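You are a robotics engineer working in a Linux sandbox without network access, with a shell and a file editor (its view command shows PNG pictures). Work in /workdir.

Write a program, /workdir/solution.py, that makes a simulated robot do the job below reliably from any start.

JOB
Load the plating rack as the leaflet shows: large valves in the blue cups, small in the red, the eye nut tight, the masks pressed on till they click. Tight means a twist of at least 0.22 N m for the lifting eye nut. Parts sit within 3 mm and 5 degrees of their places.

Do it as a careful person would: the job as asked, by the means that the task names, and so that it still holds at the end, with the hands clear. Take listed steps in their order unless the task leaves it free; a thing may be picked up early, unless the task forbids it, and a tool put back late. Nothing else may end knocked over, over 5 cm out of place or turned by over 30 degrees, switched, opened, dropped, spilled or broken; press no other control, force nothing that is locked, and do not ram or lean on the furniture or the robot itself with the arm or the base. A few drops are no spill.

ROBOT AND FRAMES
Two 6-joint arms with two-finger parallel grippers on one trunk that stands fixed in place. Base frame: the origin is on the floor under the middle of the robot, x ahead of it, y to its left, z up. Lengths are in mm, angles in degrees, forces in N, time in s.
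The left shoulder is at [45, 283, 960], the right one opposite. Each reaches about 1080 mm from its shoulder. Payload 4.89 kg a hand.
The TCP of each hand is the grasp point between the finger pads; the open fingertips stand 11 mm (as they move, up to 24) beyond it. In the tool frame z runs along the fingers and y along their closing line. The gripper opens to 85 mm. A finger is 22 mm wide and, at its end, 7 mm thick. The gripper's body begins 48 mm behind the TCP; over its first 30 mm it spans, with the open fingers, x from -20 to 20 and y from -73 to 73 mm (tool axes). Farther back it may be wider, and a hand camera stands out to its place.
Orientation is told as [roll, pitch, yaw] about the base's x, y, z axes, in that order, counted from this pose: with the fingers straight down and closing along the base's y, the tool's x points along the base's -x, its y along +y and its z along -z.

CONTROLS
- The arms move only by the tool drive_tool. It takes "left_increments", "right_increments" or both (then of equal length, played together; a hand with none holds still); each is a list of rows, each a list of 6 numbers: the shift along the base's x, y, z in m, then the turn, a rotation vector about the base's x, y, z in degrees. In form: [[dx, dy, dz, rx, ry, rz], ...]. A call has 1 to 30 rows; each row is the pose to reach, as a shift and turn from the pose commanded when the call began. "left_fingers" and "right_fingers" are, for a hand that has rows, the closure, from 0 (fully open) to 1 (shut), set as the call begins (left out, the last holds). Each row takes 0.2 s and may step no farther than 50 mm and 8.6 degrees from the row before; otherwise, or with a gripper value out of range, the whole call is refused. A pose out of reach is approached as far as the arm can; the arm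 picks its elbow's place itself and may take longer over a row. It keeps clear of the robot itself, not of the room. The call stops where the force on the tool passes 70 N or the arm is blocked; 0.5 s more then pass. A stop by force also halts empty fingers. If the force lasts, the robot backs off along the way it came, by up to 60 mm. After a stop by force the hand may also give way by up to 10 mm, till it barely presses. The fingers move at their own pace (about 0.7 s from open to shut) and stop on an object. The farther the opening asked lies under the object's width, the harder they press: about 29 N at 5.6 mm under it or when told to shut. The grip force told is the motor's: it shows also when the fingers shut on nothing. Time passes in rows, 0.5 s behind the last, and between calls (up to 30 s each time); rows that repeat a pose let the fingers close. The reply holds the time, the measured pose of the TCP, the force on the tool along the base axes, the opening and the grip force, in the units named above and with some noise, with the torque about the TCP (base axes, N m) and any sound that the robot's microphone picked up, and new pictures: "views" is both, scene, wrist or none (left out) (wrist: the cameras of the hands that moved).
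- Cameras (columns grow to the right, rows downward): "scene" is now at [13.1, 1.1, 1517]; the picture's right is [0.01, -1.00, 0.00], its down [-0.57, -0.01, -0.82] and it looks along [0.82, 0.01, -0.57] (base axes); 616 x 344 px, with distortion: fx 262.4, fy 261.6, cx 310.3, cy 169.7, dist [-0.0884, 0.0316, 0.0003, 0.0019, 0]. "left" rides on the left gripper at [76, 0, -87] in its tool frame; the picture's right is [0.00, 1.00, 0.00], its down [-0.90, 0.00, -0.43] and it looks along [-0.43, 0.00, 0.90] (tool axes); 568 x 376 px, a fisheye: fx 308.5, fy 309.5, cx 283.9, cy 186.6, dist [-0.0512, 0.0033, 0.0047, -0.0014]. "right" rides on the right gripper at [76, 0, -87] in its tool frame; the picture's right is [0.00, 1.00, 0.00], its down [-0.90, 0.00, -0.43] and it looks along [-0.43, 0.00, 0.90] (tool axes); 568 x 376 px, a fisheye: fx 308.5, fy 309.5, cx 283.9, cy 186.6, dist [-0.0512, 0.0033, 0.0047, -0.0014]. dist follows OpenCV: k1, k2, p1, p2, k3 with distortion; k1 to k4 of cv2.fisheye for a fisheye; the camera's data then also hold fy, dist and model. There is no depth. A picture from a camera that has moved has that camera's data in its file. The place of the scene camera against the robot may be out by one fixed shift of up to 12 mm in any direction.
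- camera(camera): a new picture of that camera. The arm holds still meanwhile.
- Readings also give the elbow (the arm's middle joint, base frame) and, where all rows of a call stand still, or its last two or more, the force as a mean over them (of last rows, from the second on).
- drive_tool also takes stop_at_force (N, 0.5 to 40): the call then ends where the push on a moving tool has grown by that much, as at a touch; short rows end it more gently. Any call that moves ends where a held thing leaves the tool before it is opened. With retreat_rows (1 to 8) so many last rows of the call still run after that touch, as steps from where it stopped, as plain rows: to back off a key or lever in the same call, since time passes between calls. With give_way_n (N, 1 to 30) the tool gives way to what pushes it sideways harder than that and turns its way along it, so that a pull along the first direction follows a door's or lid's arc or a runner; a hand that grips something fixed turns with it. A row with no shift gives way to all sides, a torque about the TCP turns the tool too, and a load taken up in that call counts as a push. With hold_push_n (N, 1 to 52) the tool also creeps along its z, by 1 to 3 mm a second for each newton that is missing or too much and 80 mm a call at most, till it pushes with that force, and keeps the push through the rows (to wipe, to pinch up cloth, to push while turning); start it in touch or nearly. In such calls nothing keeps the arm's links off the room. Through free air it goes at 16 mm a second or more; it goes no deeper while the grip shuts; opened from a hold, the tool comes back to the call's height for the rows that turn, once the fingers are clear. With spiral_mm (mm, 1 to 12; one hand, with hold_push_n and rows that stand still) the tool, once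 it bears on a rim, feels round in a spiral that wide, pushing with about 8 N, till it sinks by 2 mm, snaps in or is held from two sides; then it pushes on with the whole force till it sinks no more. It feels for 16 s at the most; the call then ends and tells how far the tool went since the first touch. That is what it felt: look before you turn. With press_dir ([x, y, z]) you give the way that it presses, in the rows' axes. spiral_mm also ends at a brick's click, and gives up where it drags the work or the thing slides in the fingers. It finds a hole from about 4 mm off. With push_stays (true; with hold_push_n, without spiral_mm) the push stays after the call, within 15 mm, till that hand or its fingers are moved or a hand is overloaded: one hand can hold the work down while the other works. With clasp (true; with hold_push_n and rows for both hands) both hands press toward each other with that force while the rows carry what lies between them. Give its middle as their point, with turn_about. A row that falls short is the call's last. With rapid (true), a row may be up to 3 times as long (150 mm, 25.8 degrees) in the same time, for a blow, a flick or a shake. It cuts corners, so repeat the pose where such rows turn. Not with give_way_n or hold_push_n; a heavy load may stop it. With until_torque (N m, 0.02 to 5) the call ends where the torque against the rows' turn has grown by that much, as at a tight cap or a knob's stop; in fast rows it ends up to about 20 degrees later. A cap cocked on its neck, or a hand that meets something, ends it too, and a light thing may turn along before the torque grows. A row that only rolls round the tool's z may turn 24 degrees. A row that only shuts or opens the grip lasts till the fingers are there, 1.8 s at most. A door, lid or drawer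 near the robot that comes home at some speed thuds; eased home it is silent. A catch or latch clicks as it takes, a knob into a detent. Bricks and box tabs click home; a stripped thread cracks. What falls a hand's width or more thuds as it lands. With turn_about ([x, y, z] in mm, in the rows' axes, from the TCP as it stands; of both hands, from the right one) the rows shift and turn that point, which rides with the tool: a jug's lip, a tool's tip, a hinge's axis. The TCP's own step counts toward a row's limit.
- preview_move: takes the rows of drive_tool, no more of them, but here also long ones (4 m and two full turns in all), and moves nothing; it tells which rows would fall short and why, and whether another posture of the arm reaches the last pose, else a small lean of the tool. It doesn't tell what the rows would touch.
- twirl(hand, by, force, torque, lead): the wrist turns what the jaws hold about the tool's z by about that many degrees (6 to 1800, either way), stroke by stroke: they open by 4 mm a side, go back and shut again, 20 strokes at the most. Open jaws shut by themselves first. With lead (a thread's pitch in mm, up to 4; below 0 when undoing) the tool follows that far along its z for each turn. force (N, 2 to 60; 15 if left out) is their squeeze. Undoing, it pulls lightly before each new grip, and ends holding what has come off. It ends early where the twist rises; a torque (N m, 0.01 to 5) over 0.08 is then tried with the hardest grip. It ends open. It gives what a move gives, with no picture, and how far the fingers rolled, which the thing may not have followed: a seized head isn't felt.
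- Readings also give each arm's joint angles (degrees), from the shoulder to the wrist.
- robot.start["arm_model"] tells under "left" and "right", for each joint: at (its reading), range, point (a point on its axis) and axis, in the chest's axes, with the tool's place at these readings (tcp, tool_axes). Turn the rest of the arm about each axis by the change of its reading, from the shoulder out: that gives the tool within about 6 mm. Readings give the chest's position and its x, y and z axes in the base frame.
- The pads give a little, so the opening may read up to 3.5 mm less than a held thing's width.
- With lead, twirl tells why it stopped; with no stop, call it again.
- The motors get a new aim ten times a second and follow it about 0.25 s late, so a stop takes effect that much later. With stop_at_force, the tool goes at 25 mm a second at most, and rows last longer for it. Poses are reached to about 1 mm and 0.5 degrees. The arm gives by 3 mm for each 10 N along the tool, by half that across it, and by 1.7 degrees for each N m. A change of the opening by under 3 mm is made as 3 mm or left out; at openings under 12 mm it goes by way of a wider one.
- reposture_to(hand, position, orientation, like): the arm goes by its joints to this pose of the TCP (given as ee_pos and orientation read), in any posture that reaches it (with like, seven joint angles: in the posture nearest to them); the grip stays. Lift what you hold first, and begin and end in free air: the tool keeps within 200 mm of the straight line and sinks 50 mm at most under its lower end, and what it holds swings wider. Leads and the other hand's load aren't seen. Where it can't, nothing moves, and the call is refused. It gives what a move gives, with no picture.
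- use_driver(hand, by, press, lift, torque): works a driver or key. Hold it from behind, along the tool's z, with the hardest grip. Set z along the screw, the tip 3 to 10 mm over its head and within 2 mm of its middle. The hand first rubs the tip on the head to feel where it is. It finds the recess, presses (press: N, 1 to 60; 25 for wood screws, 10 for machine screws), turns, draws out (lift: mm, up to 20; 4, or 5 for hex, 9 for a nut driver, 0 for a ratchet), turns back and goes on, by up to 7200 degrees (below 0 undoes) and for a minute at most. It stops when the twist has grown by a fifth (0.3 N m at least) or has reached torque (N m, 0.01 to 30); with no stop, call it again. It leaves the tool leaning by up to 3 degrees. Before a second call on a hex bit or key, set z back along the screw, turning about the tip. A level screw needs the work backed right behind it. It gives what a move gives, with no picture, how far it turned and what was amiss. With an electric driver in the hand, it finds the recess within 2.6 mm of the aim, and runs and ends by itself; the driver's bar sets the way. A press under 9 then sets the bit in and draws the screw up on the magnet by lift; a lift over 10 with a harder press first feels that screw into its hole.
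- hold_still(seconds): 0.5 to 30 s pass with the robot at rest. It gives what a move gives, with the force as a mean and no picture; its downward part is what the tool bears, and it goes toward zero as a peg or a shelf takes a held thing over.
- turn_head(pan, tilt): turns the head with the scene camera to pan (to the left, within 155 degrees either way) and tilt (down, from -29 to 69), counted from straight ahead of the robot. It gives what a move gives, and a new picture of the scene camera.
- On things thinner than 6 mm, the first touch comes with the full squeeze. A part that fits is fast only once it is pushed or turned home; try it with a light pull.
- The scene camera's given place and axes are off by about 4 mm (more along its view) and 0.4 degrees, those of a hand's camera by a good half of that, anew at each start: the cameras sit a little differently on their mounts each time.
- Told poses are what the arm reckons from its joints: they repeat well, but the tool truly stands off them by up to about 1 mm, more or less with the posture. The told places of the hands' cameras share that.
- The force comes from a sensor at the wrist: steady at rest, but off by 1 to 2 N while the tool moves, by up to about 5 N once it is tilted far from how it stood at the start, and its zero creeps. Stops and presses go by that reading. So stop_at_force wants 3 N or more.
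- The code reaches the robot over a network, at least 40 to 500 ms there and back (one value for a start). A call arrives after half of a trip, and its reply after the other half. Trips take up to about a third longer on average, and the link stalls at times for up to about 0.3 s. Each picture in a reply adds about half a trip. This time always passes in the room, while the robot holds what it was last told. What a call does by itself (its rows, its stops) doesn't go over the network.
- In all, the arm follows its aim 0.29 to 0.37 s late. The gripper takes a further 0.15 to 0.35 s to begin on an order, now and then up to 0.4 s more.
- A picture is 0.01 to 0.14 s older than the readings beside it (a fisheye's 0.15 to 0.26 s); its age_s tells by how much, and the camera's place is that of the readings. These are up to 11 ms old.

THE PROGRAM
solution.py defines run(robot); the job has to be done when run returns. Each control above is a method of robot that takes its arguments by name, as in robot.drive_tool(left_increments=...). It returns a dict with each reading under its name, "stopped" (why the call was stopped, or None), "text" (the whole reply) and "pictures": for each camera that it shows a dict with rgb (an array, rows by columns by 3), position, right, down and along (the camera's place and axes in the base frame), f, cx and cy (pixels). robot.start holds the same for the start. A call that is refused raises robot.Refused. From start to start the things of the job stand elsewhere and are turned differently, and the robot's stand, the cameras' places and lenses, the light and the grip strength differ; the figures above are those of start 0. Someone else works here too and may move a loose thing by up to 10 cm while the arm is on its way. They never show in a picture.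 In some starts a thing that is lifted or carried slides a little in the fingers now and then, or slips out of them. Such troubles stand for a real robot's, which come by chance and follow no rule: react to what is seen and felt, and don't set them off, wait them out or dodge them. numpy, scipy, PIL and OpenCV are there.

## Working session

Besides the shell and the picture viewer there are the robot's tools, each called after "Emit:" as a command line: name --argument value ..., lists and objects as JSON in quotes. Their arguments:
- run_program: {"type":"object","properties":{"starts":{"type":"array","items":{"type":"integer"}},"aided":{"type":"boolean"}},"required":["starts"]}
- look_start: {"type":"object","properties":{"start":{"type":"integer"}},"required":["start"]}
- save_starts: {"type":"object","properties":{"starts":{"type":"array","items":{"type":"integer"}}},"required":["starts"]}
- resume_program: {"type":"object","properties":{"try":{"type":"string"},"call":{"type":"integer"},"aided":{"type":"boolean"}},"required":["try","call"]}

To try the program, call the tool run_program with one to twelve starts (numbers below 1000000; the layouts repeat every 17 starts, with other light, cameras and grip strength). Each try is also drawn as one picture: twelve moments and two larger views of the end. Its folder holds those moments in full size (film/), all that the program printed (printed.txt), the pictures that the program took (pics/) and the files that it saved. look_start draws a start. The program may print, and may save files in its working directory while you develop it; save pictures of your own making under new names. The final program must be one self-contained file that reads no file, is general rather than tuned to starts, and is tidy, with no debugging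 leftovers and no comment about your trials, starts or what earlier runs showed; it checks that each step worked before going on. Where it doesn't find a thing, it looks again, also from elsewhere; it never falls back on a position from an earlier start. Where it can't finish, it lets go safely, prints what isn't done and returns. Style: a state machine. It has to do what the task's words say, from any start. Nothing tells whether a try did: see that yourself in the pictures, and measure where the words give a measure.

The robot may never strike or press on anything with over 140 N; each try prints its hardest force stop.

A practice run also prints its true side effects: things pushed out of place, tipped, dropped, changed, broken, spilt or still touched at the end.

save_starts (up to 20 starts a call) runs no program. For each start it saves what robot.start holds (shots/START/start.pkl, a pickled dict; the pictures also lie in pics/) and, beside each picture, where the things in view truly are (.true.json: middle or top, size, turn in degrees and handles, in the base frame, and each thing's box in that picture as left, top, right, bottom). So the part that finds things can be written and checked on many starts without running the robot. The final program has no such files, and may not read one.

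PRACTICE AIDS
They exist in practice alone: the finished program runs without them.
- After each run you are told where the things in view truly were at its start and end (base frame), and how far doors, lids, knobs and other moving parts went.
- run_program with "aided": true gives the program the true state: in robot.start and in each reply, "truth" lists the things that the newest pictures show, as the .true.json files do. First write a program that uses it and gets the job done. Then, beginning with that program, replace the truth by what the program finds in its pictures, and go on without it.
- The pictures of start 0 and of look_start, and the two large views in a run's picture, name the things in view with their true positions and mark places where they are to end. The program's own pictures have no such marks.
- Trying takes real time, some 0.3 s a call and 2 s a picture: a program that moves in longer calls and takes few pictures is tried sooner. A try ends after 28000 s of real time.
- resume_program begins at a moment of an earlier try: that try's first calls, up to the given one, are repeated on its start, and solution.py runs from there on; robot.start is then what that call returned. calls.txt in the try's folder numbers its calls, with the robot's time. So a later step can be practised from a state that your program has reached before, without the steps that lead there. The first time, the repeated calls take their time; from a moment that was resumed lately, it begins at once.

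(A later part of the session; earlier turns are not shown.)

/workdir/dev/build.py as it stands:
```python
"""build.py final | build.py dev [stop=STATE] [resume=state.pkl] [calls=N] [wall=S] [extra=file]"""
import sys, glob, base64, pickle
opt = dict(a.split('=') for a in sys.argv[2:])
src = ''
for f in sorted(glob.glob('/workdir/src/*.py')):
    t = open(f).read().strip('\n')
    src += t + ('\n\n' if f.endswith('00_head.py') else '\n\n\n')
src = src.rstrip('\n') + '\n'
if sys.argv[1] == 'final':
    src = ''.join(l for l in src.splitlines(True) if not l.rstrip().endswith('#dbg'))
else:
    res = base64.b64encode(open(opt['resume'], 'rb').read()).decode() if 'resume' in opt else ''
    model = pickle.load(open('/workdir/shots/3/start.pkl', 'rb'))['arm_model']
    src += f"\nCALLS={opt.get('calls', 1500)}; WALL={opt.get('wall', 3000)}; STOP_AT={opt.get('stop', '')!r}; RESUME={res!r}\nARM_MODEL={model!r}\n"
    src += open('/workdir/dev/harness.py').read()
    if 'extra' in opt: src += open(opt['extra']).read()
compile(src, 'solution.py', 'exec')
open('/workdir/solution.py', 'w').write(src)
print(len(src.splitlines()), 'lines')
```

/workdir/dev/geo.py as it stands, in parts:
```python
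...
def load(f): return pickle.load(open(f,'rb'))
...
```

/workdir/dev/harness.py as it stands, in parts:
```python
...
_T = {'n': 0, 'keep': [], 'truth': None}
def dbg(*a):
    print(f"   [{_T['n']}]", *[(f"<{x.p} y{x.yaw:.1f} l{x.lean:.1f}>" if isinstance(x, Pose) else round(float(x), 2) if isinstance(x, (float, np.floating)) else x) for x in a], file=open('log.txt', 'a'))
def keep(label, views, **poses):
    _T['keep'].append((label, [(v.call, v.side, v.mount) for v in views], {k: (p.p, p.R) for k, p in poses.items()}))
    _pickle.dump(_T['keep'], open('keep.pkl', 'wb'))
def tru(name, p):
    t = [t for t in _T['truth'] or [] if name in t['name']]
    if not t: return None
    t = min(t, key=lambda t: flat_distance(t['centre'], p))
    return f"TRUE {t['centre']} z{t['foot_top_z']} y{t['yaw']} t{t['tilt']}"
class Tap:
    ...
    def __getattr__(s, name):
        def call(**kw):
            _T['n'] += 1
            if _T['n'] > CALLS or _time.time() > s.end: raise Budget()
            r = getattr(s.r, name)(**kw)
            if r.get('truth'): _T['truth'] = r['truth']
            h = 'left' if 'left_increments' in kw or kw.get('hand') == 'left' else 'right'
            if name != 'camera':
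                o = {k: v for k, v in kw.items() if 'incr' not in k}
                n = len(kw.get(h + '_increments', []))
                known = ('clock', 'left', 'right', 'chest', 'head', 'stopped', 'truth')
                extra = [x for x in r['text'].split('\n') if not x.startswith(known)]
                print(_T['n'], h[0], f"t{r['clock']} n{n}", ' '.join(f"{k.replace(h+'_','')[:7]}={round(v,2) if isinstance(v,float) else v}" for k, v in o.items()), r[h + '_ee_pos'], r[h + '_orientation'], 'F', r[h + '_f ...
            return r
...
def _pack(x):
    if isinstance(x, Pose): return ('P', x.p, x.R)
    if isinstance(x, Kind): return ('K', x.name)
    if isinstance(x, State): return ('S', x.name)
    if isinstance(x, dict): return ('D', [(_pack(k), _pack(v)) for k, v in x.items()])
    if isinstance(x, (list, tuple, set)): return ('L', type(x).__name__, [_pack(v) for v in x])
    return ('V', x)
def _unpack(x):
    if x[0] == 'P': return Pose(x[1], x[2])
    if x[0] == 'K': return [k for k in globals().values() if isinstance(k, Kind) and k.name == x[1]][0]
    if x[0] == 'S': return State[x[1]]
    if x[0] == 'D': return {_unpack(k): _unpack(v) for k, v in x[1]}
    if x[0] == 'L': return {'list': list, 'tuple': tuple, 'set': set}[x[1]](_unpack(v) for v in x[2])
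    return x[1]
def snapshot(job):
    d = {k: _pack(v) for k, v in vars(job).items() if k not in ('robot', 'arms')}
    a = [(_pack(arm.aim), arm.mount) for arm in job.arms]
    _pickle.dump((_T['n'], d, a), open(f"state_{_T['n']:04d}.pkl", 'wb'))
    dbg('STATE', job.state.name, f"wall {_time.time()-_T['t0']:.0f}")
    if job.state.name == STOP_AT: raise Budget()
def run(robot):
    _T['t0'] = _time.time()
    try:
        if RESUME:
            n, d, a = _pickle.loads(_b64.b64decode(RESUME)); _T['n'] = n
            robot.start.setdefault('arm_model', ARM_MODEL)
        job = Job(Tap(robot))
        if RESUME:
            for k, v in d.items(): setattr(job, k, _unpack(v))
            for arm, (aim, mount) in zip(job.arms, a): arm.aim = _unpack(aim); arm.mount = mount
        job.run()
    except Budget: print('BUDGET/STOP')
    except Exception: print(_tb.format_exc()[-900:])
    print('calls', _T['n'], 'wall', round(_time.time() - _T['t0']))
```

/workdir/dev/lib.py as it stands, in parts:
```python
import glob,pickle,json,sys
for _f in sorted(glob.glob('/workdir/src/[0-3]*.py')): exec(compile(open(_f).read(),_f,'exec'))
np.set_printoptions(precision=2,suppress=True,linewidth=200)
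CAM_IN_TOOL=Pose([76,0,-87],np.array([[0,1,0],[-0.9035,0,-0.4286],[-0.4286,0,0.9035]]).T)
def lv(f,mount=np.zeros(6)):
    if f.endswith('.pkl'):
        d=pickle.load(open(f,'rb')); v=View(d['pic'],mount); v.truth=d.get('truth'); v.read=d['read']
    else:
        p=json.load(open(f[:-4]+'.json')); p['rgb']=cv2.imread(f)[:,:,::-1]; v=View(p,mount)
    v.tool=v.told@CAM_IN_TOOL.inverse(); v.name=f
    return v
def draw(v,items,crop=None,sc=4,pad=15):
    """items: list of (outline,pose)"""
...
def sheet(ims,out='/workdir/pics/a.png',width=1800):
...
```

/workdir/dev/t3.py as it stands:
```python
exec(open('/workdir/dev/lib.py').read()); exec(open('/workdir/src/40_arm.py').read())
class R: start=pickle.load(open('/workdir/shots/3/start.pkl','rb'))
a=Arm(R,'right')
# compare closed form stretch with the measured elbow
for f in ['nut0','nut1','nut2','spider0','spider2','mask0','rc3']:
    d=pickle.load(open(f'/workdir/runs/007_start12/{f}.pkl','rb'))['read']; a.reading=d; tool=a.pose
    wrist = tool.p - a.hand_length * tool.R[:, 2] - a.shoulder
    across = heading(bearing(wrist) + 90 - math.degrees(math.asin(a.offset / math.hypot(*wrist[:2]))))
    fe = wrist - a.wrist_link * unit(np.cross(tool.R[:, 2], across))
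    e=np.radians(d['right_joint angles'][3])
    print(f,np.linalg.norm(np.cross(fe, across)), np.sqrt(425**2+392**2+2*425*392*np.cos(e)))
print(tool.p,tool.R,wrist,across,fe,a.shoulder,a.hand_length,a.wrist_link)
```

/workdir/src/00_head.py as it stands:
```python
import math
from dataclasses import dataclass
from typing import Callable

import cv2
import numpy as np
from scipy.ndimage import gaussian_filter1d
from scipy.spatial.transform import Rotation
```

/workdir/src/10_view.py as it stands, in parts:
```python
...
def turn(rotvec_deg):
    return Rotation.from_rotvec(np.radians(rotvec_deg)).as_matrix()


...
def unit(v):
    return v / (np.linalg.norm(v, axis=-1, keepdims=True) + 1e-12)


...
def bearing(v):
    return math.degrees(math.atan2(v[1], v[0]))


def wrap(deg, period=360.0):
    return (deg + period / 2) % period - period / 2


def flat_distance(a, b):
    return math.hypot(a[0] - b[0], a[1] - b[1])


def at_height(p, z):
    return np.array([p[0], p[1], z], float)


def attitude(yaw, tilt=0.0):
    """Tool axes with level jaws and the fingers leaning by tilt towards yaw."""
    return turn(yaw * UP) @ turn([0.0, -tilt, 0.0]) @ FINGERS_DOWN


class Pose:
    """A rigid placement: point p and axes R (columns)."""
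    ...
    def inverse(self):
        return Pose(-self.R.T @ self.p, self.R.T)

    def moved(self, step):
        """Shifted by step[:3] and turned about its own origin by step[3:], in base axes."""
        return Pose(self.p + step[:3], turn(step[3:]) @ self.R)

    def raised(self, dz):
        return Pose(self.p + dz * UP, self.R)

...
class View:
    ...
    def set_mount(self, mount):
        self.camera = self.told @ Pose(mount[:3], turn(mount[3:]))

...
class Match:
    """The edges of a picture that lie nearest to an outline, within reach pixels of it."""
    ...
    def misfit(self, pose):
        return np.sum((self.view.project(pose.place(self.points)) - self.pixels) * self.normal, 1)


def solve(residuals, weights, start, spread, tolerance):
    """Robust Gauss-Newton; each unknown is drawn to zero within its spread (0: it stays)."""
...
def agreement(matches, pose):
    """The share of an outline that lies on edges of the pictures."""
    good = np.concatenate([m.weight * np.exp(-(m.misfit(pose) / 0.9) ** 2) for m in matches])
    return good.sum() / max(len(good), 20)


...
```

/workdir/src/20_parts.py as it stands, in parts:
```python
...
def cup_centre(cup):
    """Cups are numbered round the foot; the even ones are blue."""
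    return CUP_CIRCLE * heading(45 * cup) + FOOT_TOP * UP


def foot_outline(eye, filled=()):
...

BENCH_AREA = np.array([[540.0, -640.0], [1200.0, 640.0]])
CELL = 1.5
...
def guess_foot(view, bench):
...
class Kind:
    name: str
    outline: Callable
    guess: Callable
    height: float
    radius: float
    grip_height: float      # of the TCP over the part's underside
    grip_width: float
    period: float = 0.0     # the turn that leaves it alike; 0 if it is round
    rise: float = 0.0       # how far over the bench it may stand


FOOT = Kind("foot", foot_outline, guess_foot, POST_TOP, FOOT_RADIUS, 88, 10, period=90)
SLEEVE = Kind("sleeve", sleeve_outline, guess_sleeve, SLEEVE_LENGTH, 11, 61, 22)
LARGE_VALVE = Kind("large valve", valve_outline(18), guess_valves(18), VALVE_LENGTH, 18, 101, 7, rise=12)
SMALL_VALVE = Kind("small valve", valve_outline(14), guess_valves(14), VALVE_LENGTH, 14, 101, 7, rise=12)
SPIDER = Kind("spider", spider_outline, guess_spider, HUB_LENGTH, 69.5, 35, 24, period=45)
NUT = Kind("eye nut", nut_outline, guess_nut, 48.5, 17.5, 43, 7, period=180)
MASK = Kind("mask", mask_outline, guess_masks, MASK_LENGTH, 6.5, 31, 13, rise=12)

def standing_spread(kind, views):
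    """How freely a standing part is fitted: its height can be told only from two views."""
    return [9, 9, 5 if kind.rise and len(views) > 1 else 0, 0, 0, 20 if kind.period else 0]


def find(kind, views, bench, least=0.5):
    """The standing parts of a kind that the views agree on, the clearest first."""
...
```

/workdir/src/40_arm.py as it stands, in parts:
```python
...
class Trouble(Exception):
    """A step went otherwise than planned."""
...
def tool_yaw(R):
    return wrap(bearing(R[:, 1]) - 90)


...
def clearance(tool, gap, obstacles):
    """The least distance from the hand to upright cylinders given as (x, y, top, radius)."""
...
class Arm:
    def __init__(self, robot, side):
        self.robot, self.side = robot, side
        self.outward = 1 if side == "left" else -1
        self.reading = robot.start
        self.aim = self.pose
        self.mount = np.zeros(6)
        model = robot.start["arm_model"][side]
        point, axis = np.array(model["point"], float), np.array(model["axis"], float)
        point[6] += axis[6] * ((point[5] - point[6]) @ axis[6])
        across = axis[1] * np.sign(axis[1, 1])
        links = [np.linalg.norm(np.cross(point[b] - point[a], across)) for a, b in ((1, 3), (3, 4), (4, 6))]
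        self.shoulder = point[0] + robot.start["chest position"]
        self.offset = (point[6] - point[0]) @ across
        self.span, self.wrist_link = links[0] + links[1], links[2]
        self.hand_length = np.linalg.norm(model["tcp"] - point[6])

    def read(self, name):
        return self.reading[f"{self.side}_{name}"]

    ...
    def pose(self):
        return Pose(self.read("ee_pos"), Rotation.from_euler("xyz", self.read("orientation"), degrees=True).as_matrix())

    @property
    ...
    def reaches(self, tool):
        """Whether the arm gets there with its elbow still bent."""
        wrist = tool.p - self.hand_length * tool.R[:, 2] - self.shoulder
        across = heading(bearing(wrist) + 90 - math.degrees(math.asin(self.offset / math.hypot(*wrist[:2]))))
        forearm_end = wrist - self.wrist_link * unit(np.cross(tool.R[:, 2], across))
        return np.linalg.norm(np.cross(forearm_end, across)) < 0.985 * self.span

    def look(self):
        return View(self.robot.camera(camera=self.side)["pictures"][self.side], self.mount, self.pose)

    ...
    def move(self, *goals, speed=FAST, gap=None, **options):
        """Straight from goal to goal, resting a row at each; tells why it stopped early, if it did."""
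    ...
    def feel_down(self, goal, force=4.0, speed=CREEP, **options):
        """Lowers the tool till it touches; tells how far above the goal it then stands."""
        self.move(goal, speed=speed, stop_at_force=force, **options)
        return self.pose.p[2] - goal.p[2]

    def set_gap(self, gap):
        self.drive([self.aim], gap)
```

```bash
cd /workdir && python - <<'EOF'
p='src/40_arm.py'; s=open(p).read()
s=s.replace('''        return Pose(self.read("ee_pos"), Rotation.from_euler("xyz", self.read("orientation"), degrees=True).as_matrix())
''','''        turned = Rotation.from_euler("xyz", self.read("orientation"), degrees=True).as_matrix()
        return Pose(self.read("ee_pos"), turned @ FINGERS_DOWN)
''')
s=s.replace('''        self.mount = np.zeros(6)
        model''','''        self.mount = np.zeros(6)
        self.bench = ROUGH_BENCH
        model''')
open(p,'w').write(s)
p='src/00_head.py'; s=open(p).read()
s=s.replace("from typing","from enum import Enum, auto\nfrom typing"); open(p,'w').write(s)
p='src/20_parts.py'; s=open(p).read()
s=s.replace("BENCH_AREA = np.array","ROUGH_BENCH = 740.0\nBENCH_AREA = np.array")
s=s.replace('SLEEVE_LENGTH, 11, 61, 22)','SLEEVE_LENGTH, 11, 64, 22)').replace('MASK_LENGTH, 6.5, 31, 13,','MASK_LENGTH, 6.5, 33, 13,')
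s+='''

def calibrate(views, bench, bench_spread):
    """The camera's mount and the foot's pose that fit several views of the foot, or None."""
    sightings = [(view, find(FOOT, [view], bench, 0.3)[:1]) for view in views]
    if not all(found for _, found in sightings):
        return None
    foot = sightings[0][1][0]
    foot = Pose(at_height(foot.p, bench), foot.R)
    matches = [Match(view, foot_outline, FOOT.turned_like(found[0], foot), 3) for view, found in sightings]

    def misfits(x):
        for view in views:
            view.set_mount(x[6:])
        return np.concatenate([match.misfit(foot.moved(x[:6])) for match in matches])

    x = np.zeros(12)
    for reach in (20, 6, 3, 2, 2):
        spread = [20, 20, bench_spread, 0, 0, 20] + [2.5] * 3 + [0.3] * 3
        x = solve(misfits, np.concatenate([match.weight for match in matches]), x, spread, reach / 2)
        misfits(x)
        if reach <= 6:
            matches = [Match(view, foot_outline, foot.moved(x[:6]), 2) for view in views]
    dbg('calib', x[6:], foot.moved(x[:6]), [round(agreement([m], foot.moved(x[:6])), 2) for m in matches])  #dbg
    if min(agreement([match], foot.moved(x[:6])) for match in matches) < 0.45:
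        return None
    return x[6:], foot.moved(x[:6])
'''
s=s.replace('''    rise: float = 0.0       # how far over the bench it may stand
''','''    rise: float = 0.0       # how far over the bench it may stand

    def turned_like(self, pose, other):
        """Of the poses that look alike, the one whose yaw is nearest to the other's."""
        by = other.yaw - pose.yaw
        return Pose(pose.p, pose.R @ turn((by - wrap(by, self.period) if self.period else by) * UP))
''')
open(p,'w').write(s)
p='dev/lib.py'; s=open(p).read()
s=s.replace("import glob,pickle,json,sys\n","import glob,pickle,json,sys\ndef dbg(*a): print(*[f'<{x.p} y{x.yaw:.1f} l{x.lean:.1f}>' if type(x).__name__=='Pose' else x for x in a])\n")
open(p,'w').write(s)
p='dev/harness.py'; s=open(p).read()
s=s.replace("(_pack(arm.aim), arm.mount) for","(_pack(arm.aim), arm.mount, arm.bench) for").replace("for arm, (aim, mount) in zip(job.arms, a): arm.aim = _unpack(aim); arm.mount = mount","for arm, (aim, mount, bench) in zip(job.arms, a): arm.aim = _unpack(aim); arm.mount = mount; arm.bench = bench")
s=s.replace("    if isinstance(x, State)","    if isinstance(x, Seat): return ('E', SEATS.index(x))\n    if isinstance(x, State)").replace("    if x[0] == 'S':","    if x[0] == 'E': return SEATS[x[1]]\n    if x[0] == 'S':")
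open(p,'w').write(s)
EOF
python dev/t3.py | head -7
cat > dev/t4.py <<'EOF'
exec(open('/workdir/dev/lib.py').read())
print(pickle.load(open('dev/m12.pk','rb')))
for c in 'rl':
  for sp in (5,0):
    r=calibrate([lv(f'runs/007_start12/{c}c{k}.pkl') for k in range(4)],740,sp)
EOF
time python dev/t4.py
```

```text
nut0 744.1855490484573 744.153430491014
nut1 732.7632055352744 732.5753406959582
nut2 741.9841530081092 741.7833585584373
spider0 761.2558486152382 761.0272945853957
spider2 749.2685620968648 749.0695518689245
mask0 710.6897990626178 710.5643409114156
rc3 539.1089985341172 538.7217934763052
{'r': array([-1.33, -0.64, -4.41,  0.13,  0.42, -0.05]), 'l': array([-1.12, -1.75, -0.1 , -0.39,  0.46,  0.14])}
calib [-1.46 -2.05 -3.68 -0.05  0.43 -0.01] <[691.09  -0.62 738.82] y20.3 l0.0> [np.float64(0.78), np.float64(0.86), np.float64(0.82), np.float64(0.75)]
calib [-1.55 -0.51 -4.47  0.17  0.46  0.  ] <[691.    -0.64 740.  ] y20.3 l0.0> [np.float64(0.75), np.float64(0.85), np.float64(0.82), np.float64(0.7)]
calib [-1.39 -2.77  0.34 -0.53  0.51  0.22] <[689.63   0.3  739.19] y20.5 l0.0> [np.float64(0.8), np.float64(0.84), np.float64(0.79), np.float64(0.74)]
calib [-1.35 -1.72 -0.2  -0.38  0.5   0.21] <[689.57   0.32 740.  ] y20.6 l0.0> [np.float64(0.78), np.float64(0.84), np.float64(0.78), np.float64(0.72)]
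real	0m9.028s
user	0m8.622s
sys	0m0.379s
```

```bash
cd /workdir && cat > src/50_job.py <<'EOF'
# ---------------------------------------------------------------- the job

WORK_PLACE = np.array([690.0, 0.0])     # near enough for both hands to work there with upright fingers
SIDE_PLACE = np.array([690.0, 200.0])
PARK = np.array([560.0, 400.0, 1040.0])
STATIONS = ([(800, 310), (800, 200)], [(720, 130), (720, 240)], [(760, 470), (760, 370)], [(600, 110), (600, 260)])
TRAVEL_HEIGHT = 200.0                   # of an empty hand's TCP over the bench
TIGHT_TORQUE = 0.36


@dataclass(frozen=True)
class Seat:
    """Where a part belongs on the rack."""
    kind: Kind
    height: float
    entry: float            # how far above its seat the part first meets the rack
    cup: int = None

    @property
    def pose(self):
        return Pose(at_height(ORIGIN if self.cup is None else cup_centre(self.cup), self.height))


SLEEVE_SEAT = Seat(SLEEVE, FOOT_TOP, POST_TOP - FOOT_TOP)
VALVE_SEATS = [Seat(kind, FOOT_TOP, CUP_DEPTH, cup)
               for first, kind in enumerate((LARGE_VALVE, SMALL_VALVE)) for cup in range(first, 8, 2)]
HUB_SEAT = Seat(SPIDER, SPIDER_SEAT, POST_TOP - SPIDER_SEAT)
EYE_SEAT = Seat(NUT, NUT_SEAT, POST_TOP - NUT_SEAT)
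MASK_SEATS = [Seat(MASK, STEM_TOP - 20, 20, cup) for cup in range(8)]
SEATS = [SLEEVE_SEAT, *VALVE_SEATS, HUB_SEAT, EYE_SEAT, *MASK_SEATS]
PARTS = (SLEEVE, LARGE_VALVE, SMALL_VALVE, SPIDER, NUT, MASK)


class State(Enum):
    FETCH_FOOT = auto()
    CALIBRATE = auto()
    SLEEVE = auto()
    VALVES = auto()
    SPIDER = auto()
    START_NUT = auto()
    TIGHTEN_NUT = auto()
    MASKS = auto()
    DONE = auto()


class Job:
    def __init__(self, robot):
        self.robot = robot
        self.arms = [Arm(robot, "right"), Arm(robot, "left")]
        self.state = State.FETCH_FOOT
        self.foot = None
        self.seated = []
        self.loose = {kind: [] for kind in PARTS}

    def run(self):
        steps = {State.FETCH_FOOT: self.fetch_foot, State.CALIBRATE: self.calibrate_hands,
                 State.SLEEVE: self.load_sleeve, State.VALVES: self.load_valve, State.SPIDER: self.load_spider,
                 State.START_NUT: self.start_nut, State.TIGHTEN_NUT: self.tighten_nut, State.MASKS: self.load_mask}
        while self.state is not State.DONE:
            snapshot(self)  #dbg
            self.state = steps[self.state]()
        for arm in self.arms:
            self.park(arm)

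    # ---- getting about

    def arm_for(self, point):
        return min(self.arms, key=lambda arm: flat_distance(arm.shoulder, point))

    def park(self, arm):
        parked = Pose(PARK * [1, arm.outward, 1], attitude(0))
        if np.linalg.norm(arm.aim.p - parked.p) > 10:
            self.cross(arm, parked, TRAVEL_HEIGHT, FULL_GAP)

    def cross(self, arm, goal, height, gap=None):
        """Up, over and down to the goal, passing at least height over the bench."""
        level = arm.bench + height
        if arm.aim.p[2] < level - 1:
            arm.move(Pose(at_height(arm.aim.p, level), arm.aim.R), speed=BRISK)
        arm.move(Pose(at_height(goal.p, max(level, goal.p[2])), goal.R), gap=gap)
        if goal.p[2] < level:
            arm.move(goal, speed=BRISK)

    def travel(self, arm, goal, gap=FULL_GAP):
        for other in self.arms:
            if other is not arm:
                self.park(other)
        self.cross(arm, goal, TRAVEL_HEIGHT, gap)

    # ---- finding things

    def station_views(self, arm, station):
        views = []
        for x, y in station:
            self.travel(arm, Pose([x, arm.outward * y, arm.bench + 235], attitude(0)))
            views.append(arm.look())
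        return views

    def survey(self, station):
        self.loose = {kind: [] for kind in PARTS}
        for arm in self.arms[::-1]:
            views = self.station_views(arm, station)
            keep('survey', views)  #dbg
            for kind in PARTS:
                self.loose[kind] += [pose for pose in find(kind, views, arm.bench)
                                     if self.arm_for(pose.p) is arm and flat_distance(pose.p, self.foot.p) > FOOT_RADIUS]
        for kind in PARTS:  #dbg
            dbg(kind.name, *[f'{p.p.round(1)}:{p.score:.2f}' for p in self.loose[kind]])  #dbg

    def seek(self, kind):
        for station in STATIONS:
            if self.loose[kind]:
                break
            self.survey(station)
        if not self.loose[kind]:
            raise Trouble(f"no {kind.name} is to be seen")
        return self.loose[kind].pop(0)

    def obstacles(self):
        things = [(*pose.p[:2], pose.p[2] + kind.height, kind.radius) for kind in PARTS for pose in self.loose[kind]]
        if self.foot:
            things.append((*self.foot.p[:2], self.foot.p[2] + POST_TOP, CUP_CIRCLE + 7))
        return things

    def grasp_attitude(self, arm, kind, pose, yaws=None):
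        """The most upright hand that reaches a part and keeps clear of its neighbours."""
        radial = bearing(pose.p - arm.shoulder)
        grip = pose.p + kind.grip_height * UP
        options = []
        for yaw in yaws or [radial + by for by in range(-90, 91, 15)]:
            for tilt in range(0, 55, 5):
                R = attitude(yaw, tilt)
                if all(arm.reaches(Pose(grip + up * UP, R)) for up in (0, 140)):
                    room = clearance(Pose(grip, R), kind.grip_width + 16, self.obstacles())
                    options.append((tilt + 0.03 * abs(yaw - radial) + 6 * max(0, 6 - room), yaw, tilt))
                    break
        if not options:
            raise Trouble(f"the {kind.name} is out of reach")
        dbg('attitude', min(options))  #dbg
        return attitude(*min(options)[1:])

    def close_look(self, arm, kind, pose, R):
        """Two looks from near by; gives the part's pose with the hand standing over it."""
        for _ in range(3):
            hover = Pose(pose.p + (kind.height + 45) * UP, R)
            aside = R[:, 1] * np.sign(R[:, 1] @ (arm.shoulder - pose.p) + 1e-6)
            self.travel(arm, Pose(hover.p + 60 * aside + 20 * UP + 15 * unit(arm.shoulder - pose.p), R))
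            views = [arm.look()]
            arm.move(hover, speed=BRISK)
            views.append(arm.look())
            seen, score = fit(views, kind.outline, pose, standing_spread(kind, views), (7, 4, 3, 2, 2))
            dbg('close', kind.name, seen, score, tru(kind.name.split()[-1], seen.p))  #dbg
            keep('close ' + kind.name, views, part=seen)  #dbg
            if score < 0.45:
                found = find(kind, views, arm.bench)
                if not found:
                    break
                seen = min(found, key=lambda other: flat_distance(other.p, pose.p))
            if flat_distance(seen.p, pose.p) < 15:
                return seen
            pose = seen
        raise Trouble(f"the {kind.name} is not where it was")

    # ---- handling

    def grasp(self, arm, kind, pose, R):
        """Takes a standing part; gives its pose in the hand."""
        grip = Pose(pose.p + kind.grip_height * UP, R)
        arm.move(Pose(pose.p + (kind.height + 30) * UP, R), speed=BRISK, gap=kind.grip_width + (30 if kind is FOOT else 16))
        if arm.feel_down(grip, 7, SLOW) > 2:
            raise Trouble(f"the fingers met something over the {kind.name}")
        held = arm.pose.inverse() @ pose
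        arm.set_gap(0)
        if abs(arm.gap - kind.grip_width) > 4:
            raise Trouble(f"the fingers missed the {kind.name}")
        return held

    def pick(self, kind):
        rough = self.seek(kind)
        arm = self.arm_for(rough.p)
        R = self.grasp_attitude(arm, kind, rough)
        held = self.grasp(arm, kind, self.close_look(arm, kind, rough, R), R)
        arm.move(arm.aim.raised(15), speed=SLOW)
        return arm, held

    def let_go(self, arm, kind):
        arm.set_gap(kind.grip_width + 16)
        arm.move(arm.aim.raised(kind.height - kind.grip_height + 32), speed=60)

    def sight_foot(self, arm, view):
        filled = [seat.cup for seat in self.seated]
        foot = Pose(at_height(self.foot.p, arm.bench), self.foot.R)
        foot, score = fit([view], lambda eye: foot_outline(eye, filled), foot, standing_spread(FOOT, [view]))
        dbg('foot', foot, score)  #dbg
        self.foot = foot

    def sight_held(self, arm, view, kind, held):
        spread = [2, 2, 0.3, 1.5, 1.5, 4 if kind.period else 0]
        seen, score = fit([view], kind.outline, view.tool @ held, spread, (4, 3, 2, 2))
        dbg('held', seen, 'shift', seen.p - (view.tool @ held).p, score, tru(kind.name.split()[-1], seen.p))  #dbg
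        keep('held ' + kind.name, [view], part=seen, foot=self.foot)  #dbg
        return view.tool.inverse() @ seen

    def tool_at(self, seat, held, yaw):
        """The tool pose, at about this yaw, that has the held part in its seat."""
        part = attitude(yaw) @ FINGERS_DOWN
        upright = Pose(ORIGIN, turn((yaw - tool_yaw(held.R.T)) * UP))
        goal = self.foot @ seat.pose
        if seat.kind.period:
            upright = seat.kind.turned_like(Pose(ORIGIN, goal.R), upright)
        return Pose(goal.p, upright.R) @ held.inverse()

    def bring(self, arm, seat, held, yaw):
        """Carries the held part to just over its seat; gives the tool pose that seats it, and the part in the hand."""
        kind = seat.kind
        clear = POST_TOP + 12 + (NUT.height - 10 if EYE_SEAT in self.seated else 0)
        above = self.tool_at(seat, held, yaw).raised(clear - seat.height)
        self.cross(arm, above, above.p[2] - arm.bench)
        view = arm.look()
        self.sight_foot(arm, view)
        held = self.sight_held(arm, view, kind, held)
        goal = self.tool_at(seat, held, yaw)
        arm.move(goal.raised(clear - seat.height), goal.raised(seat.entry + 6), speed=70)
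        view = arm.look()
        self.sight_foot(arm, view)
        held = self.sight_held(arm, view, kind, held)
        return self.tool_at(seat, held, yaw), held

    def insert(self, arm, seat, held, yaw):
        goal, held = self.bring(arm, seat, held, yaw)
        arm.move(goal.raised(seat.entry + 3), speed=SLOW)
        dbg('goal', goal.p, 'off', arm.pose.p - arm.aim.p)  #dbg
        short = arm.feel_down(goal.raised(max(seat.entry - 18, -2)), 5) + max(seat.entry - 18, -2)
        if seat.entry > 18 and short < seat.entry - 16:
            short = arm.feel_down(goal.raised(-2), 8, SLOW) - 2
        dbg('short', short, 'off', arm.pose.p - goal.p)  #dbg
        if short > 2.5:
            arm.look()  #dbg
            raise Trouble(f"the {seat.kind.name} does not go in")

    def check_seated(self, arm, seat):
        arm.move(arm.aim.raised(15), gap=FULL_GAP)
        view = arm.look()
        self.sight_foot(arm, view)
        wanted = self.foot @ seat.pose
        seen, score = fit([view], seat.kind.outline, wanted, [3, 3, 0, 3, 3, 3 if seat.kind.period else 0])
        dbg('seated', seat.kind.name, seen, 'off', seen.p - wanted.p, score, tru(seat.kind.name.split()[-1], seen.p))  #dbg
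        keep('seated ' + seat.kind.name, [view], part=seen, foot=self.foot)  #dbg
        self.seated.append(seat)

    def load(self, seat):
        arm, held = self.pick(seat.kind)
        self.insert(arm, seat, held, -arm.outward * 20)
        self.let_go(arm, seat.kind)
        self.check_seated(arm, seat)

    # ---- the states

    def fetch_foot(self):
        arm = self.arms[0]
        self.park(self.arms[1])
        for station in ([(780, 90)], *STATIONS):
            found = find(FOOT, self.station_views(arm, station), arm.bench, 0.3)
            if found:
                break
        else:
            raise Trouble("the rack's foot is not to be seen")
        R = self.grasp_attitude(arm, FOOT, found[0])
        foot = self.close_look(arm, FOOT, found[0], R)
        self.grasp(arm, FOOT, foot, R)
        start = arm.aim
        goal = Pose(at_height(WORK_PLACE, start.p[2]), R)
        arm.move(start.raised(16), speed=SLOW)
        arm.move(start.raised(36), goal.raised(36), goal.raised(8), speed=75)
        arm.move(goal, speed=15)
        self.let_go(arm, FOOT)
        self.foot = Pose(at_height(WORK_PLACE, arm.bench), foot.R)
        return State.CALIBRATE

    def calibrate_hands(self):
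        for arm in self.arms:
            views = []
            for x, y, z, yaw, tilt in ((0, 0, 155, 50, 0), (10, 40, 210, -30, 0), (0, 0, 155, -110, 0), (-10, 0, 155, -20, 30)):
                goal = Pose(at_height(self.foot.p, arm.bench) + [x, arm.outward * y, z], attitude(arm.outward * yaw, tilt))
                if views:
                    arm.move(goal)
                else:
                    self.travel(arm, goal)
                views.append(arm.look())
            keep('calib', views)  #dbg
            rough = calibrate(views, arm.bench, 5)
            if rough is None:
                raise Trouble("the looks at the foot do not agree")
            top = Pose(rough[1].p + (POST_TOP + FINGERTIP) * UP, attitude(0))
            arm.move(top.raised(20), top.raised(9), gap=0)
            over = arm.feel_down(top.raised(-8), 5, 6) - 8
            arm.bench = rough[1].p[2] + over
            dbg('bench', arm.bench, arm.read('force'))  #dbg
            arm.move(top.raised(20), speed=BRISK)
            arm.mount, self.foot = calibrate(views, arm.bench, 0) or rough
        return State.SLEEVE

    def load_sleeve(self):
        self.load(SLEEVE_SEAT)
        return State.VALVES

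    def load_valve(self):
        open_seats = [seat for seat in VALVE_SEATS if seat not in self.seated]
        if not open_seats:
            return State.SPIDER
        self.load(open_seats[0])
        return State.VALVES

    def load_spider(self):
        self.load(HUB_SEAT)
        return State.START_NUT

    def start_nut(self):
        return State.DONE

    def tighten_nut(self):
        return State.DONE

    def load_mask(self):
        return State.DONE


def run(robot):
    Job(robot).run()
EOF
python dev/build.py dev calls=420 wall=1300
```

```text
1086 lines
```

Emit:
run_program --starts '[12,3]' --aided true

```text
start 12: the program ran to its end; ended at 10 s after 8 calls; force stops 0; side effects: none; picture: runs/008_start12/film.png
truly, at the start (base frame, mm): plating rack foot middle [918.0, 0.0, 798.0], turned -92.0 degrees; unplated intake valve middle [879.0, 348.0, 796.0], turned -113.0 degrees; unplated exhaust valve middle [837.0, 249.0, 796.0], turned -113.0 degrees; unplated intake valve middle [914.0, 275.0, 796.0], turned -113.0 degrees; unplated exhaust valve middle [858.0, 299.0, 796.0], turned -113.0 degrees; unplated intake valve middle [817.0, 199.0, 796.0], turned -113.0 degrees; unplated exhaust valve middle [935.0, 325.0, 796.0], turned -113.0 degrees; unplated intake valve middle [893.0, 226.0, 796.0], turned -113.0 degrees; unplated exhaust valve middle [872.0, 176.0, 796.0], turned -113.0 degrees; spacer sleeve middle [874.0, -345.0, 769.0], turned -96.0 degrees; stem spider middle [1033.0, -197.0, 757.0], turned -86.0 degrees; tip mask middle [835.0, -155.0, 759.0], turned -90.0 degrees; tip mask middle [825.0, -193.0, 759.0], turned -94.0 degrees; tip mask middle [828.0, -241.0, 759.0], turned -102.0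 degrees; tip mask middle [835.0, -275.0, 759.0], turned -90.0 degrees; tip mask middle [875.0, -155.0, 759.0], turned -90.0 degrees
truly, at the end (base frame, mm): plating rack foot middle [918.0, 0.0, 798.0], turned -92.0 degrees; unplated intake valve middle [879.0, 348.0, 796.0], turned -113.0 degrees; unplated exhaust valve middle [837.0, 249.0, 796.0], turned -113.0 degrees; unplated intake valve middle [914.0, 275.0, 796.0], turned -113.0 degrees; unplated exhaust valve middle [858.0, 299.0, 796.0], turned -113.0 degrees; unplated intake valve middle [817.0, 199.0, 796.0], turned -113.0 degrees; unplated exhaust valve middle [935.0, 325.0, 796.0], turned -113.0 degrees; unplated intake valve middle [893.0, 226.0, 796.0], turned -113.0 degrees; unplated exhaust valve middle [872.0, 176.0, 796.0], turned -113.0 degrees; spacer sleeve middle [874.0, -345.0, 769.0], turned -96.0 degrees; stem spider middle [1033.0, -197.0, 757.0], turned -86.0 degrees; tip mask middle [835.0, -155.0, 759.0], turned -90.0 degrees; tip mask middle [825.0, -193.0, 759.0], turned -94.0 degrees; tip mask middle [828.0, -241.0, 759.0], turned -102.0 degrees; tip mask middle [835.0, -275.0, 759.0], turned -90.0 degrees; tip mask middle [875.0, -155.0, 759.0], turned -90.0 degrees
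Traceback (most recent call last):
  File "solution.py", line 1083, in run
    job.run()
    ~~~~~~~^^
  File "solution.py", line 741, in run
    self.state = steps[self.state]()
                 ~~~~~~~~~~~~~~~~~^^
  File "solution.py", line 949, in fetch_foot
    foot = self.close_look(arm, FOOT, found[0], R)
  File "solution.py", line 842, in close_look
    raise Trouble(f"the {kind.name} is not where it was")
<run_path>.Trouble: the foot is not where it was

calls 8 wall 11

start 3: the program ran to its end; ended at 70 s after 40 calls; force stops 0; side effects: none; picture: runs/008_start3/film.png
truly, at the start (base frame, mm): plating rack foot middle [900.0, 0.0, 798.0], turned -84.0 degrees; unplated intake valve middle [882.0, 364.0, 796.0], turned -120.0 degrees; unplated exhaust valve middle [828.0, 271.0, 796.0], turned -120.0 degrees; unplated intake valve middle [907.0, 288.0, 796.0], turned -120.0 degrees; unplated exhaust valve middle [855.0, 318.0, 796.0], turned -120.0 degrees; unplated intake valve middle [801.0, 224.0, 796.0], turned -120.0 degrees; unplated exhaust valve middle [934.0, 334.0, 796.0], turned -120.0 degrees; unplated intake valve middle [880.0, 241.0, 796.0], turned -120.0 degrees; unplated exhaust valve middle [853.0, 194.0, 796.0], turned -120.0 degrees; spacer sleeve middle [847.0, -341.0, 769.0], turned -103.0 degrees; stem spider middle [980.0, -190.0, 757.0], turned -92.0 degrees; tip mask middle [826.0, -155.0, 759.0], turned -86.0 degrees; tip mask middle [842.0, -185.0, 759.0], turned -91.0 degrees; tip mask middle [841.0, -214.0, 759.0], turned -88.0 degrees; tip mask middle [844.0, -273.0, 759.0], turned -96.0 degrees; tip mask middle [881.0, -143.0, 759.0], turned -86.0 degrees
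truly, at the end (base frame, mm): plating rack foot middle [688.0, 0.0, 798.0], turned -83.0 degrees; unplated intake valve middle [882.0, 364.0, 796.0], turned -120.0 degrees; unplated exhaust valve middle [828.0, 271.0, 796.0], turned -120.0 degrees; unplated intake valve middle [907.0, 288.0, 796.0], turned -120.0 degrees; unplated exhaust valve middle [855.0, 318.0, 796.0], turned -120.0 degrees; unplated intake valve middle [801.0, 224.0, 796.0], turned -120.0 degrees; unplated exhaust valve middle [934.0, 334.0, 796.0], turned -120.0 degrees; unplated intake valve middle [880.0, 241.0, 796.0], turned -120.0 degrees; unplated exhaust valve middle [853.0, 194.0, 796.0], turned -120.0 degrees; spacer sleeve middle [847.0, -341.0, 769.0], turned -103.0 degrees; stem spider middle [980.0, -190.0, 757.0], turned -92.0 degrees; tip mask middle [826.0, -155.0, 759.0], turned -86.0 degrees; tip mask middle [842.0, -185.0, 759.0], turned -91.0 degrees; tip mask middle [841.0, -214.0, 759.0], turned -88.0 degrees; tip mask middle [844.0, -273.0, 759.0], turned -96.0 degrees; tip mask middle [881.0, -143.0, 759.0], turned -86.0 degrees
Traceback (most recent call last):
  File "solution.py", line 1083, in run
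    job.run()
    ~~~~~~~^^
  File "solution.py", line 741, in run
    self.state = steps[self.state]()
                 ~~~~~~~~~~~~~~~~~^^
  File "solution.py", line 973, in calibrate_hands
    raise Trouble("the looks at the foot do not agree")
<run_path>.Trouble: the looks at the foot do not agree

calls 40 wall 77
```

```bash
cd /workdir && cat runs/008_start12/log.txt | cut -c1-220; echo; grep -v "^[0-9]* [lr] t.* n[0-9]*  \[" runs/008_start3/log.txt | cut -c1-250; ls runs/008_start3/pics | head -30
cat > dev/kv.py <<'EOF'
exec(open('/workdir/dev/lib.py').read())
KINDS={k.name:k for k in (FOOT,SLEEVE,LARGE_VALVE,SMALL_VALVE,SPIDER,NUT,MASK)}
def kept(run):
    out=[]
    for label,vs,poses in pickle.load(open(f'/workdir/runs/{run}/keep.pkl','rb')):
        out.append((label,vs,{k:Pose(*p) for k,p in poses.items()}))
    return out
def views_of(run,vs,off=0):
    o=[]
    for n,side,m in vs:
        v=lv(f'/workdir/runs/{run}/pics/{n+off:03d}_{side}.png',m); v.call=n; o.append(v)
    return o
def show(run,pick,sc=3,full=False,foot=True):
    ims=[]
    for label,vs,P in kept(run):
        if not pick(label,vs[-1][0]): continue
        for v in views_of(run,vs):
            items=[]
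            k=KINDS.get(label.split(' ',1)[-1])
            if k and 'part' in P: items.append((k.outline,P['part']))
            if foot and 'foot' in P: items.append((foot_outline,P['foot']))
            im=draw(v,items,(0,0,568,376) if full or not items else None,sc)
            cv2.putText(im,f'{v.call} {label}',(3,14),0,0.5,(0,255,255),1); ims.append(im)
    sheet(ims)
if __name__=='__main__' and len(sys.argv)>2:
    sel=sys.argv[2].split(',')
    show(sys.argv[1],lambda l,n:any(s==str(n) or (not s.isdigit() and s in l) for s in sel),float(sys.argv[3]) if len(sys.argv)>3 else 2,'full' in sys.argv,'nofoot' not in sys.argv)
EOF
```

```text
   [0] STATE FETCH_FOOT wall 0
1 l t1.6 n4 fingers=0.0 [559.6, 400.5, 1040.0] [-0.1, -0.1, 0.1] F [0.2, -0.3, -0.5] Tz -0.01 g 85.2 0.1 
2 r t4.1 n9 fingers=0.0 [779.9, -89.6, 974.8] [0.1, 0.0, -0.1] F [0.1, 0.1, 0.3] Tz 0.0 g 85.2 0.0 
   [3] attitude (20.0, 25.78231769438019, 20)
4 r t6.5 n5 fingers=0.0 [881.9, 43.7, 939.8] [0.0, -19.9, 25.7] F [0.0, -0.3, -0.8] Tz 0.0 g 85.2 0.1 
5 r t7.7 n2  [881.5, 43.7, 925.9] [0.0, -20.0, 25.6] F [0.3, 0.1, -0.1] Tz 0.03 g 85.2 0.1 
7 r t9.8 n5  [920.8, -3.8, 902.5] [0.0, -20.0, 25.6] F [0.3, 0.0, -0.2] Tz 0.03 g 85.2 0.0 
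   [8] close foot <[921.68  -0.48 740.  ] y20.3 l0.0> 0.44 TRUE [918.0, 0.0, 798.0] z[740.0, 857.0] y-92.0 t0

   [0] STATE FETCH_FOOT wall 0
1 l t1.6 n5 fingers=0.0 [559.7, 400.0, 1040.1] [0.0, -0.2, 0.1] F [-0.2, -0.5, -0.6] Tz 0.0 g 85.1 0.0 
2 r t4.1 n9 fingers=0.0 [780.1, -90.0, 974.4] [0.0, 0.0, 0.0] F [-0.2, -0.4, 0.2] Tz -0.01 g 85.1 0.2 
   [3] attitude (15.0, 26.356708408551278, 15)
4 r t6.3 n5 fingers=0.0 [863.2, 44.8, 939.5] [0.0, -15.0, 26.3] F [0.4, -2.0, 1.1] Tz 0.05 g 85.1 0.0 
   [8] close foot <[901.91  -0.37 740.  ] y28.2 l0.0> 0.68 TRUE [900.0, 0.0, 798.0] z[740.0, 857.0] y-84.0 t0
9 r t10.9 n2 fingers=0.53 [901.5, -0.2, 886.8] [0.0, -15.0, 26.3] F [0.0, -1.8, 1.5] Tz 0.04 g 40.1 0.1 
10 r t14.1 n13 stop_at=7 [901.6, -0.1, 827.9] [0.0, -14.9, 26.3] F [0.2, -2.1, 1.4] Tz 0.06 g 40.1 0.0 
11 r t15.5 n1 fingers=1.0 [901.3, 0.4, 827.8] [0.1, -15.0, 26.3] F [-0.8, 0.9, 0.8] Tz 0.02 g 10.1 38.8 
15 r t26.6 n1 fingers=0.69 [689.6, 0.3, 828.2] [0.0, -14.9, 26.3] F [0.0, -1.3, 0.6] Tz 0.04 g 26.4 0.1 
   [16] STATE CALIBRATE wall 30
18 r t32.9 n11 fingers=0.0 [690.2, -0.1, 939.8] [-0.1, 0.0, -50.3] F [-0.7, -0.7, 0.3] Tz 0.0 g 85.1 0.1 
   [26] calib [-0.26 -2.12 -1.69  0.17  0.15  0.1 ] <[688.13  -0.86 738.23] y29.5 l0.0> [np.float64(0.75), np.float64(0.82), np.float64(0.78), np.float64(0.67)]
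27 r t47.5 n8 fingers=1.0 [687.7, -1.0, 887.1] [-0.1, -0.1, 0.1] F [-0.5, -0.5, 0.8] Tz -0.01 g 0.0 31.9 
28 r t50.1 n16 stop_at=5 [687.6, -1.1, 880.6] [-0.1, -0.1, 0.1] F [0.0, 0.1, 1.1] Tz -0.03 g 0.0 31.7 stopped in row 10 (right hand): the force on the tool changed by as mu
   [28] bench 740.2 [0.0, 0.1, 1.1]
   [29] calib [-0.44  0.07 -3.01  0.46  0.18  0.18] <[688.    -0.88 740.2 ] y29.4 l0.0> [np.float64(0.71), np.float64(0.82), np.float64(0.77), np.float64(0.54)]
31 r t56.7 n11 fingers=0.0 [560.2, -400.0, 1039.7] [0.0, 0.1, 0.0] F [-0.6, 0.5, 0.5] Tz 0.02 g 84.7 0.0 
32 l t59.7 n11 fingers=0.0 [687.6, -1.1, 940.3] [-0.1, -0.1, 49.8] F [-1.0, -0.3, -0.5] Tz -0.01 g 85.1 0.1 
000_left.json
000_left.png
000_right.json
000_right.png
000_scene.json
000_scene.png
003_right.json
003_right.png
007_right.json
007_right.png
009_right.json
009_right.png
025_right.json
025_right.png
027_right.json
027_right.png
030_right.json
030_right.png
032_right.json
032_right.png
043_left.json
043_left.png
045_left.json
045_left.png
048_left.json
048_left.png
050_left.json
050_left.png
```

```bash
cd /workdir && python - <<'EOF'
p='dev/harness.py'; s=open(p).read()
s=s.replace("            if name != 'camera':","""            if name == 'camera':
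                p = dict(r['pictures'][kw['camera']]); p['rgb'] = cv2.imencode('.png', p['rgb'])[1]
                _pickle.dump({'pic': p, 'truth': r.get('truth'), 'read': {}}, open(f"v{_T['n']:04d}.pkl", 'wb'))
            else:""")
open(p,'w').write(s)
p='dev/lib.py'; s=open(p).read()
s=s.replace("d=pickle.load(open(f,'rb')); v=","d=pickle.load(open(f,'rb'))\n        if d['pic']['rgb'].ndim<3: d['pic']['rgb']=cv2.imdecode(d['pic']['rgb'],1)\n        v=")
open(p,'w').write(s)
p='dev/kv.py'; s=open(p).read()
s=s.replace("pics/{n+off:03d}_{side}.png","v{n:04d}.pkl"); open(p,'w').write(s)
EOF
cat > dev/t5.py <<'EOF'
exec(open('/workdir/dev/lib.py').read())
ims=[]
for n in (43,45,48,50):
    v=lv(f'runs/008_start3/pics/{n:03d}_left.png')
    g=guess_foot(v,740); print(n,[(x.p,x.yaw) for x in g],[(p.p,p.yaw,p.score) for p in find(FOOT,[v],740,0.1)])
    ims.append(draw(v,[(foot_outline,fit([v],foot_outline,g[0],[9,9,0,0,0,20],(7,4,3,2))[0])],(0,0,568,376),1.5))
sheet(ims)
EOF
python dev/t5.py
```

```text
43 [(array([690. ,   0.5, 740. ]), 29.999999999999996), (array([778.5, -68.5, 740. ]), 75.0), (array([621., -88., 740.]), 75.0)] [(array([689.11,   0.09, 740.  ]), 29.99749184875432, np.float64(0.2868239172317302))]
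45 [(array([690.,  -1., 740.]), 29.999999999999996), (array([621. , -89.5, 740. ]), 75.0), (array([757.5,  89. , 740. ]), 75.0)] [(array([689.79,  -0.41, 740.  ]), 30.00947649306618, np.float64(0.4760931800815181))]
48 [(array([690.,  -1., 740.]), 29.999999999999996), (array([778.5, -68.5, 740. ]), 75.0), (array([759.,  89., 740.]), 75.0)] [(array([689.98,  -0.1 , 740.  ]), 30.003084836287094, np.float64(0.2977464845042274))]
50 [(array([688.5,   0.5, 740. ]), 29.999999999999996), (array([757.5,  90.5, 740. ]), 75.0), (array([ 703.5, -110.5,  740. ]), 75.0)] [(array([688.64,   0.3 , 740.  ]), 29.973772966991582, np.float64(0.3227700870752652))]
```

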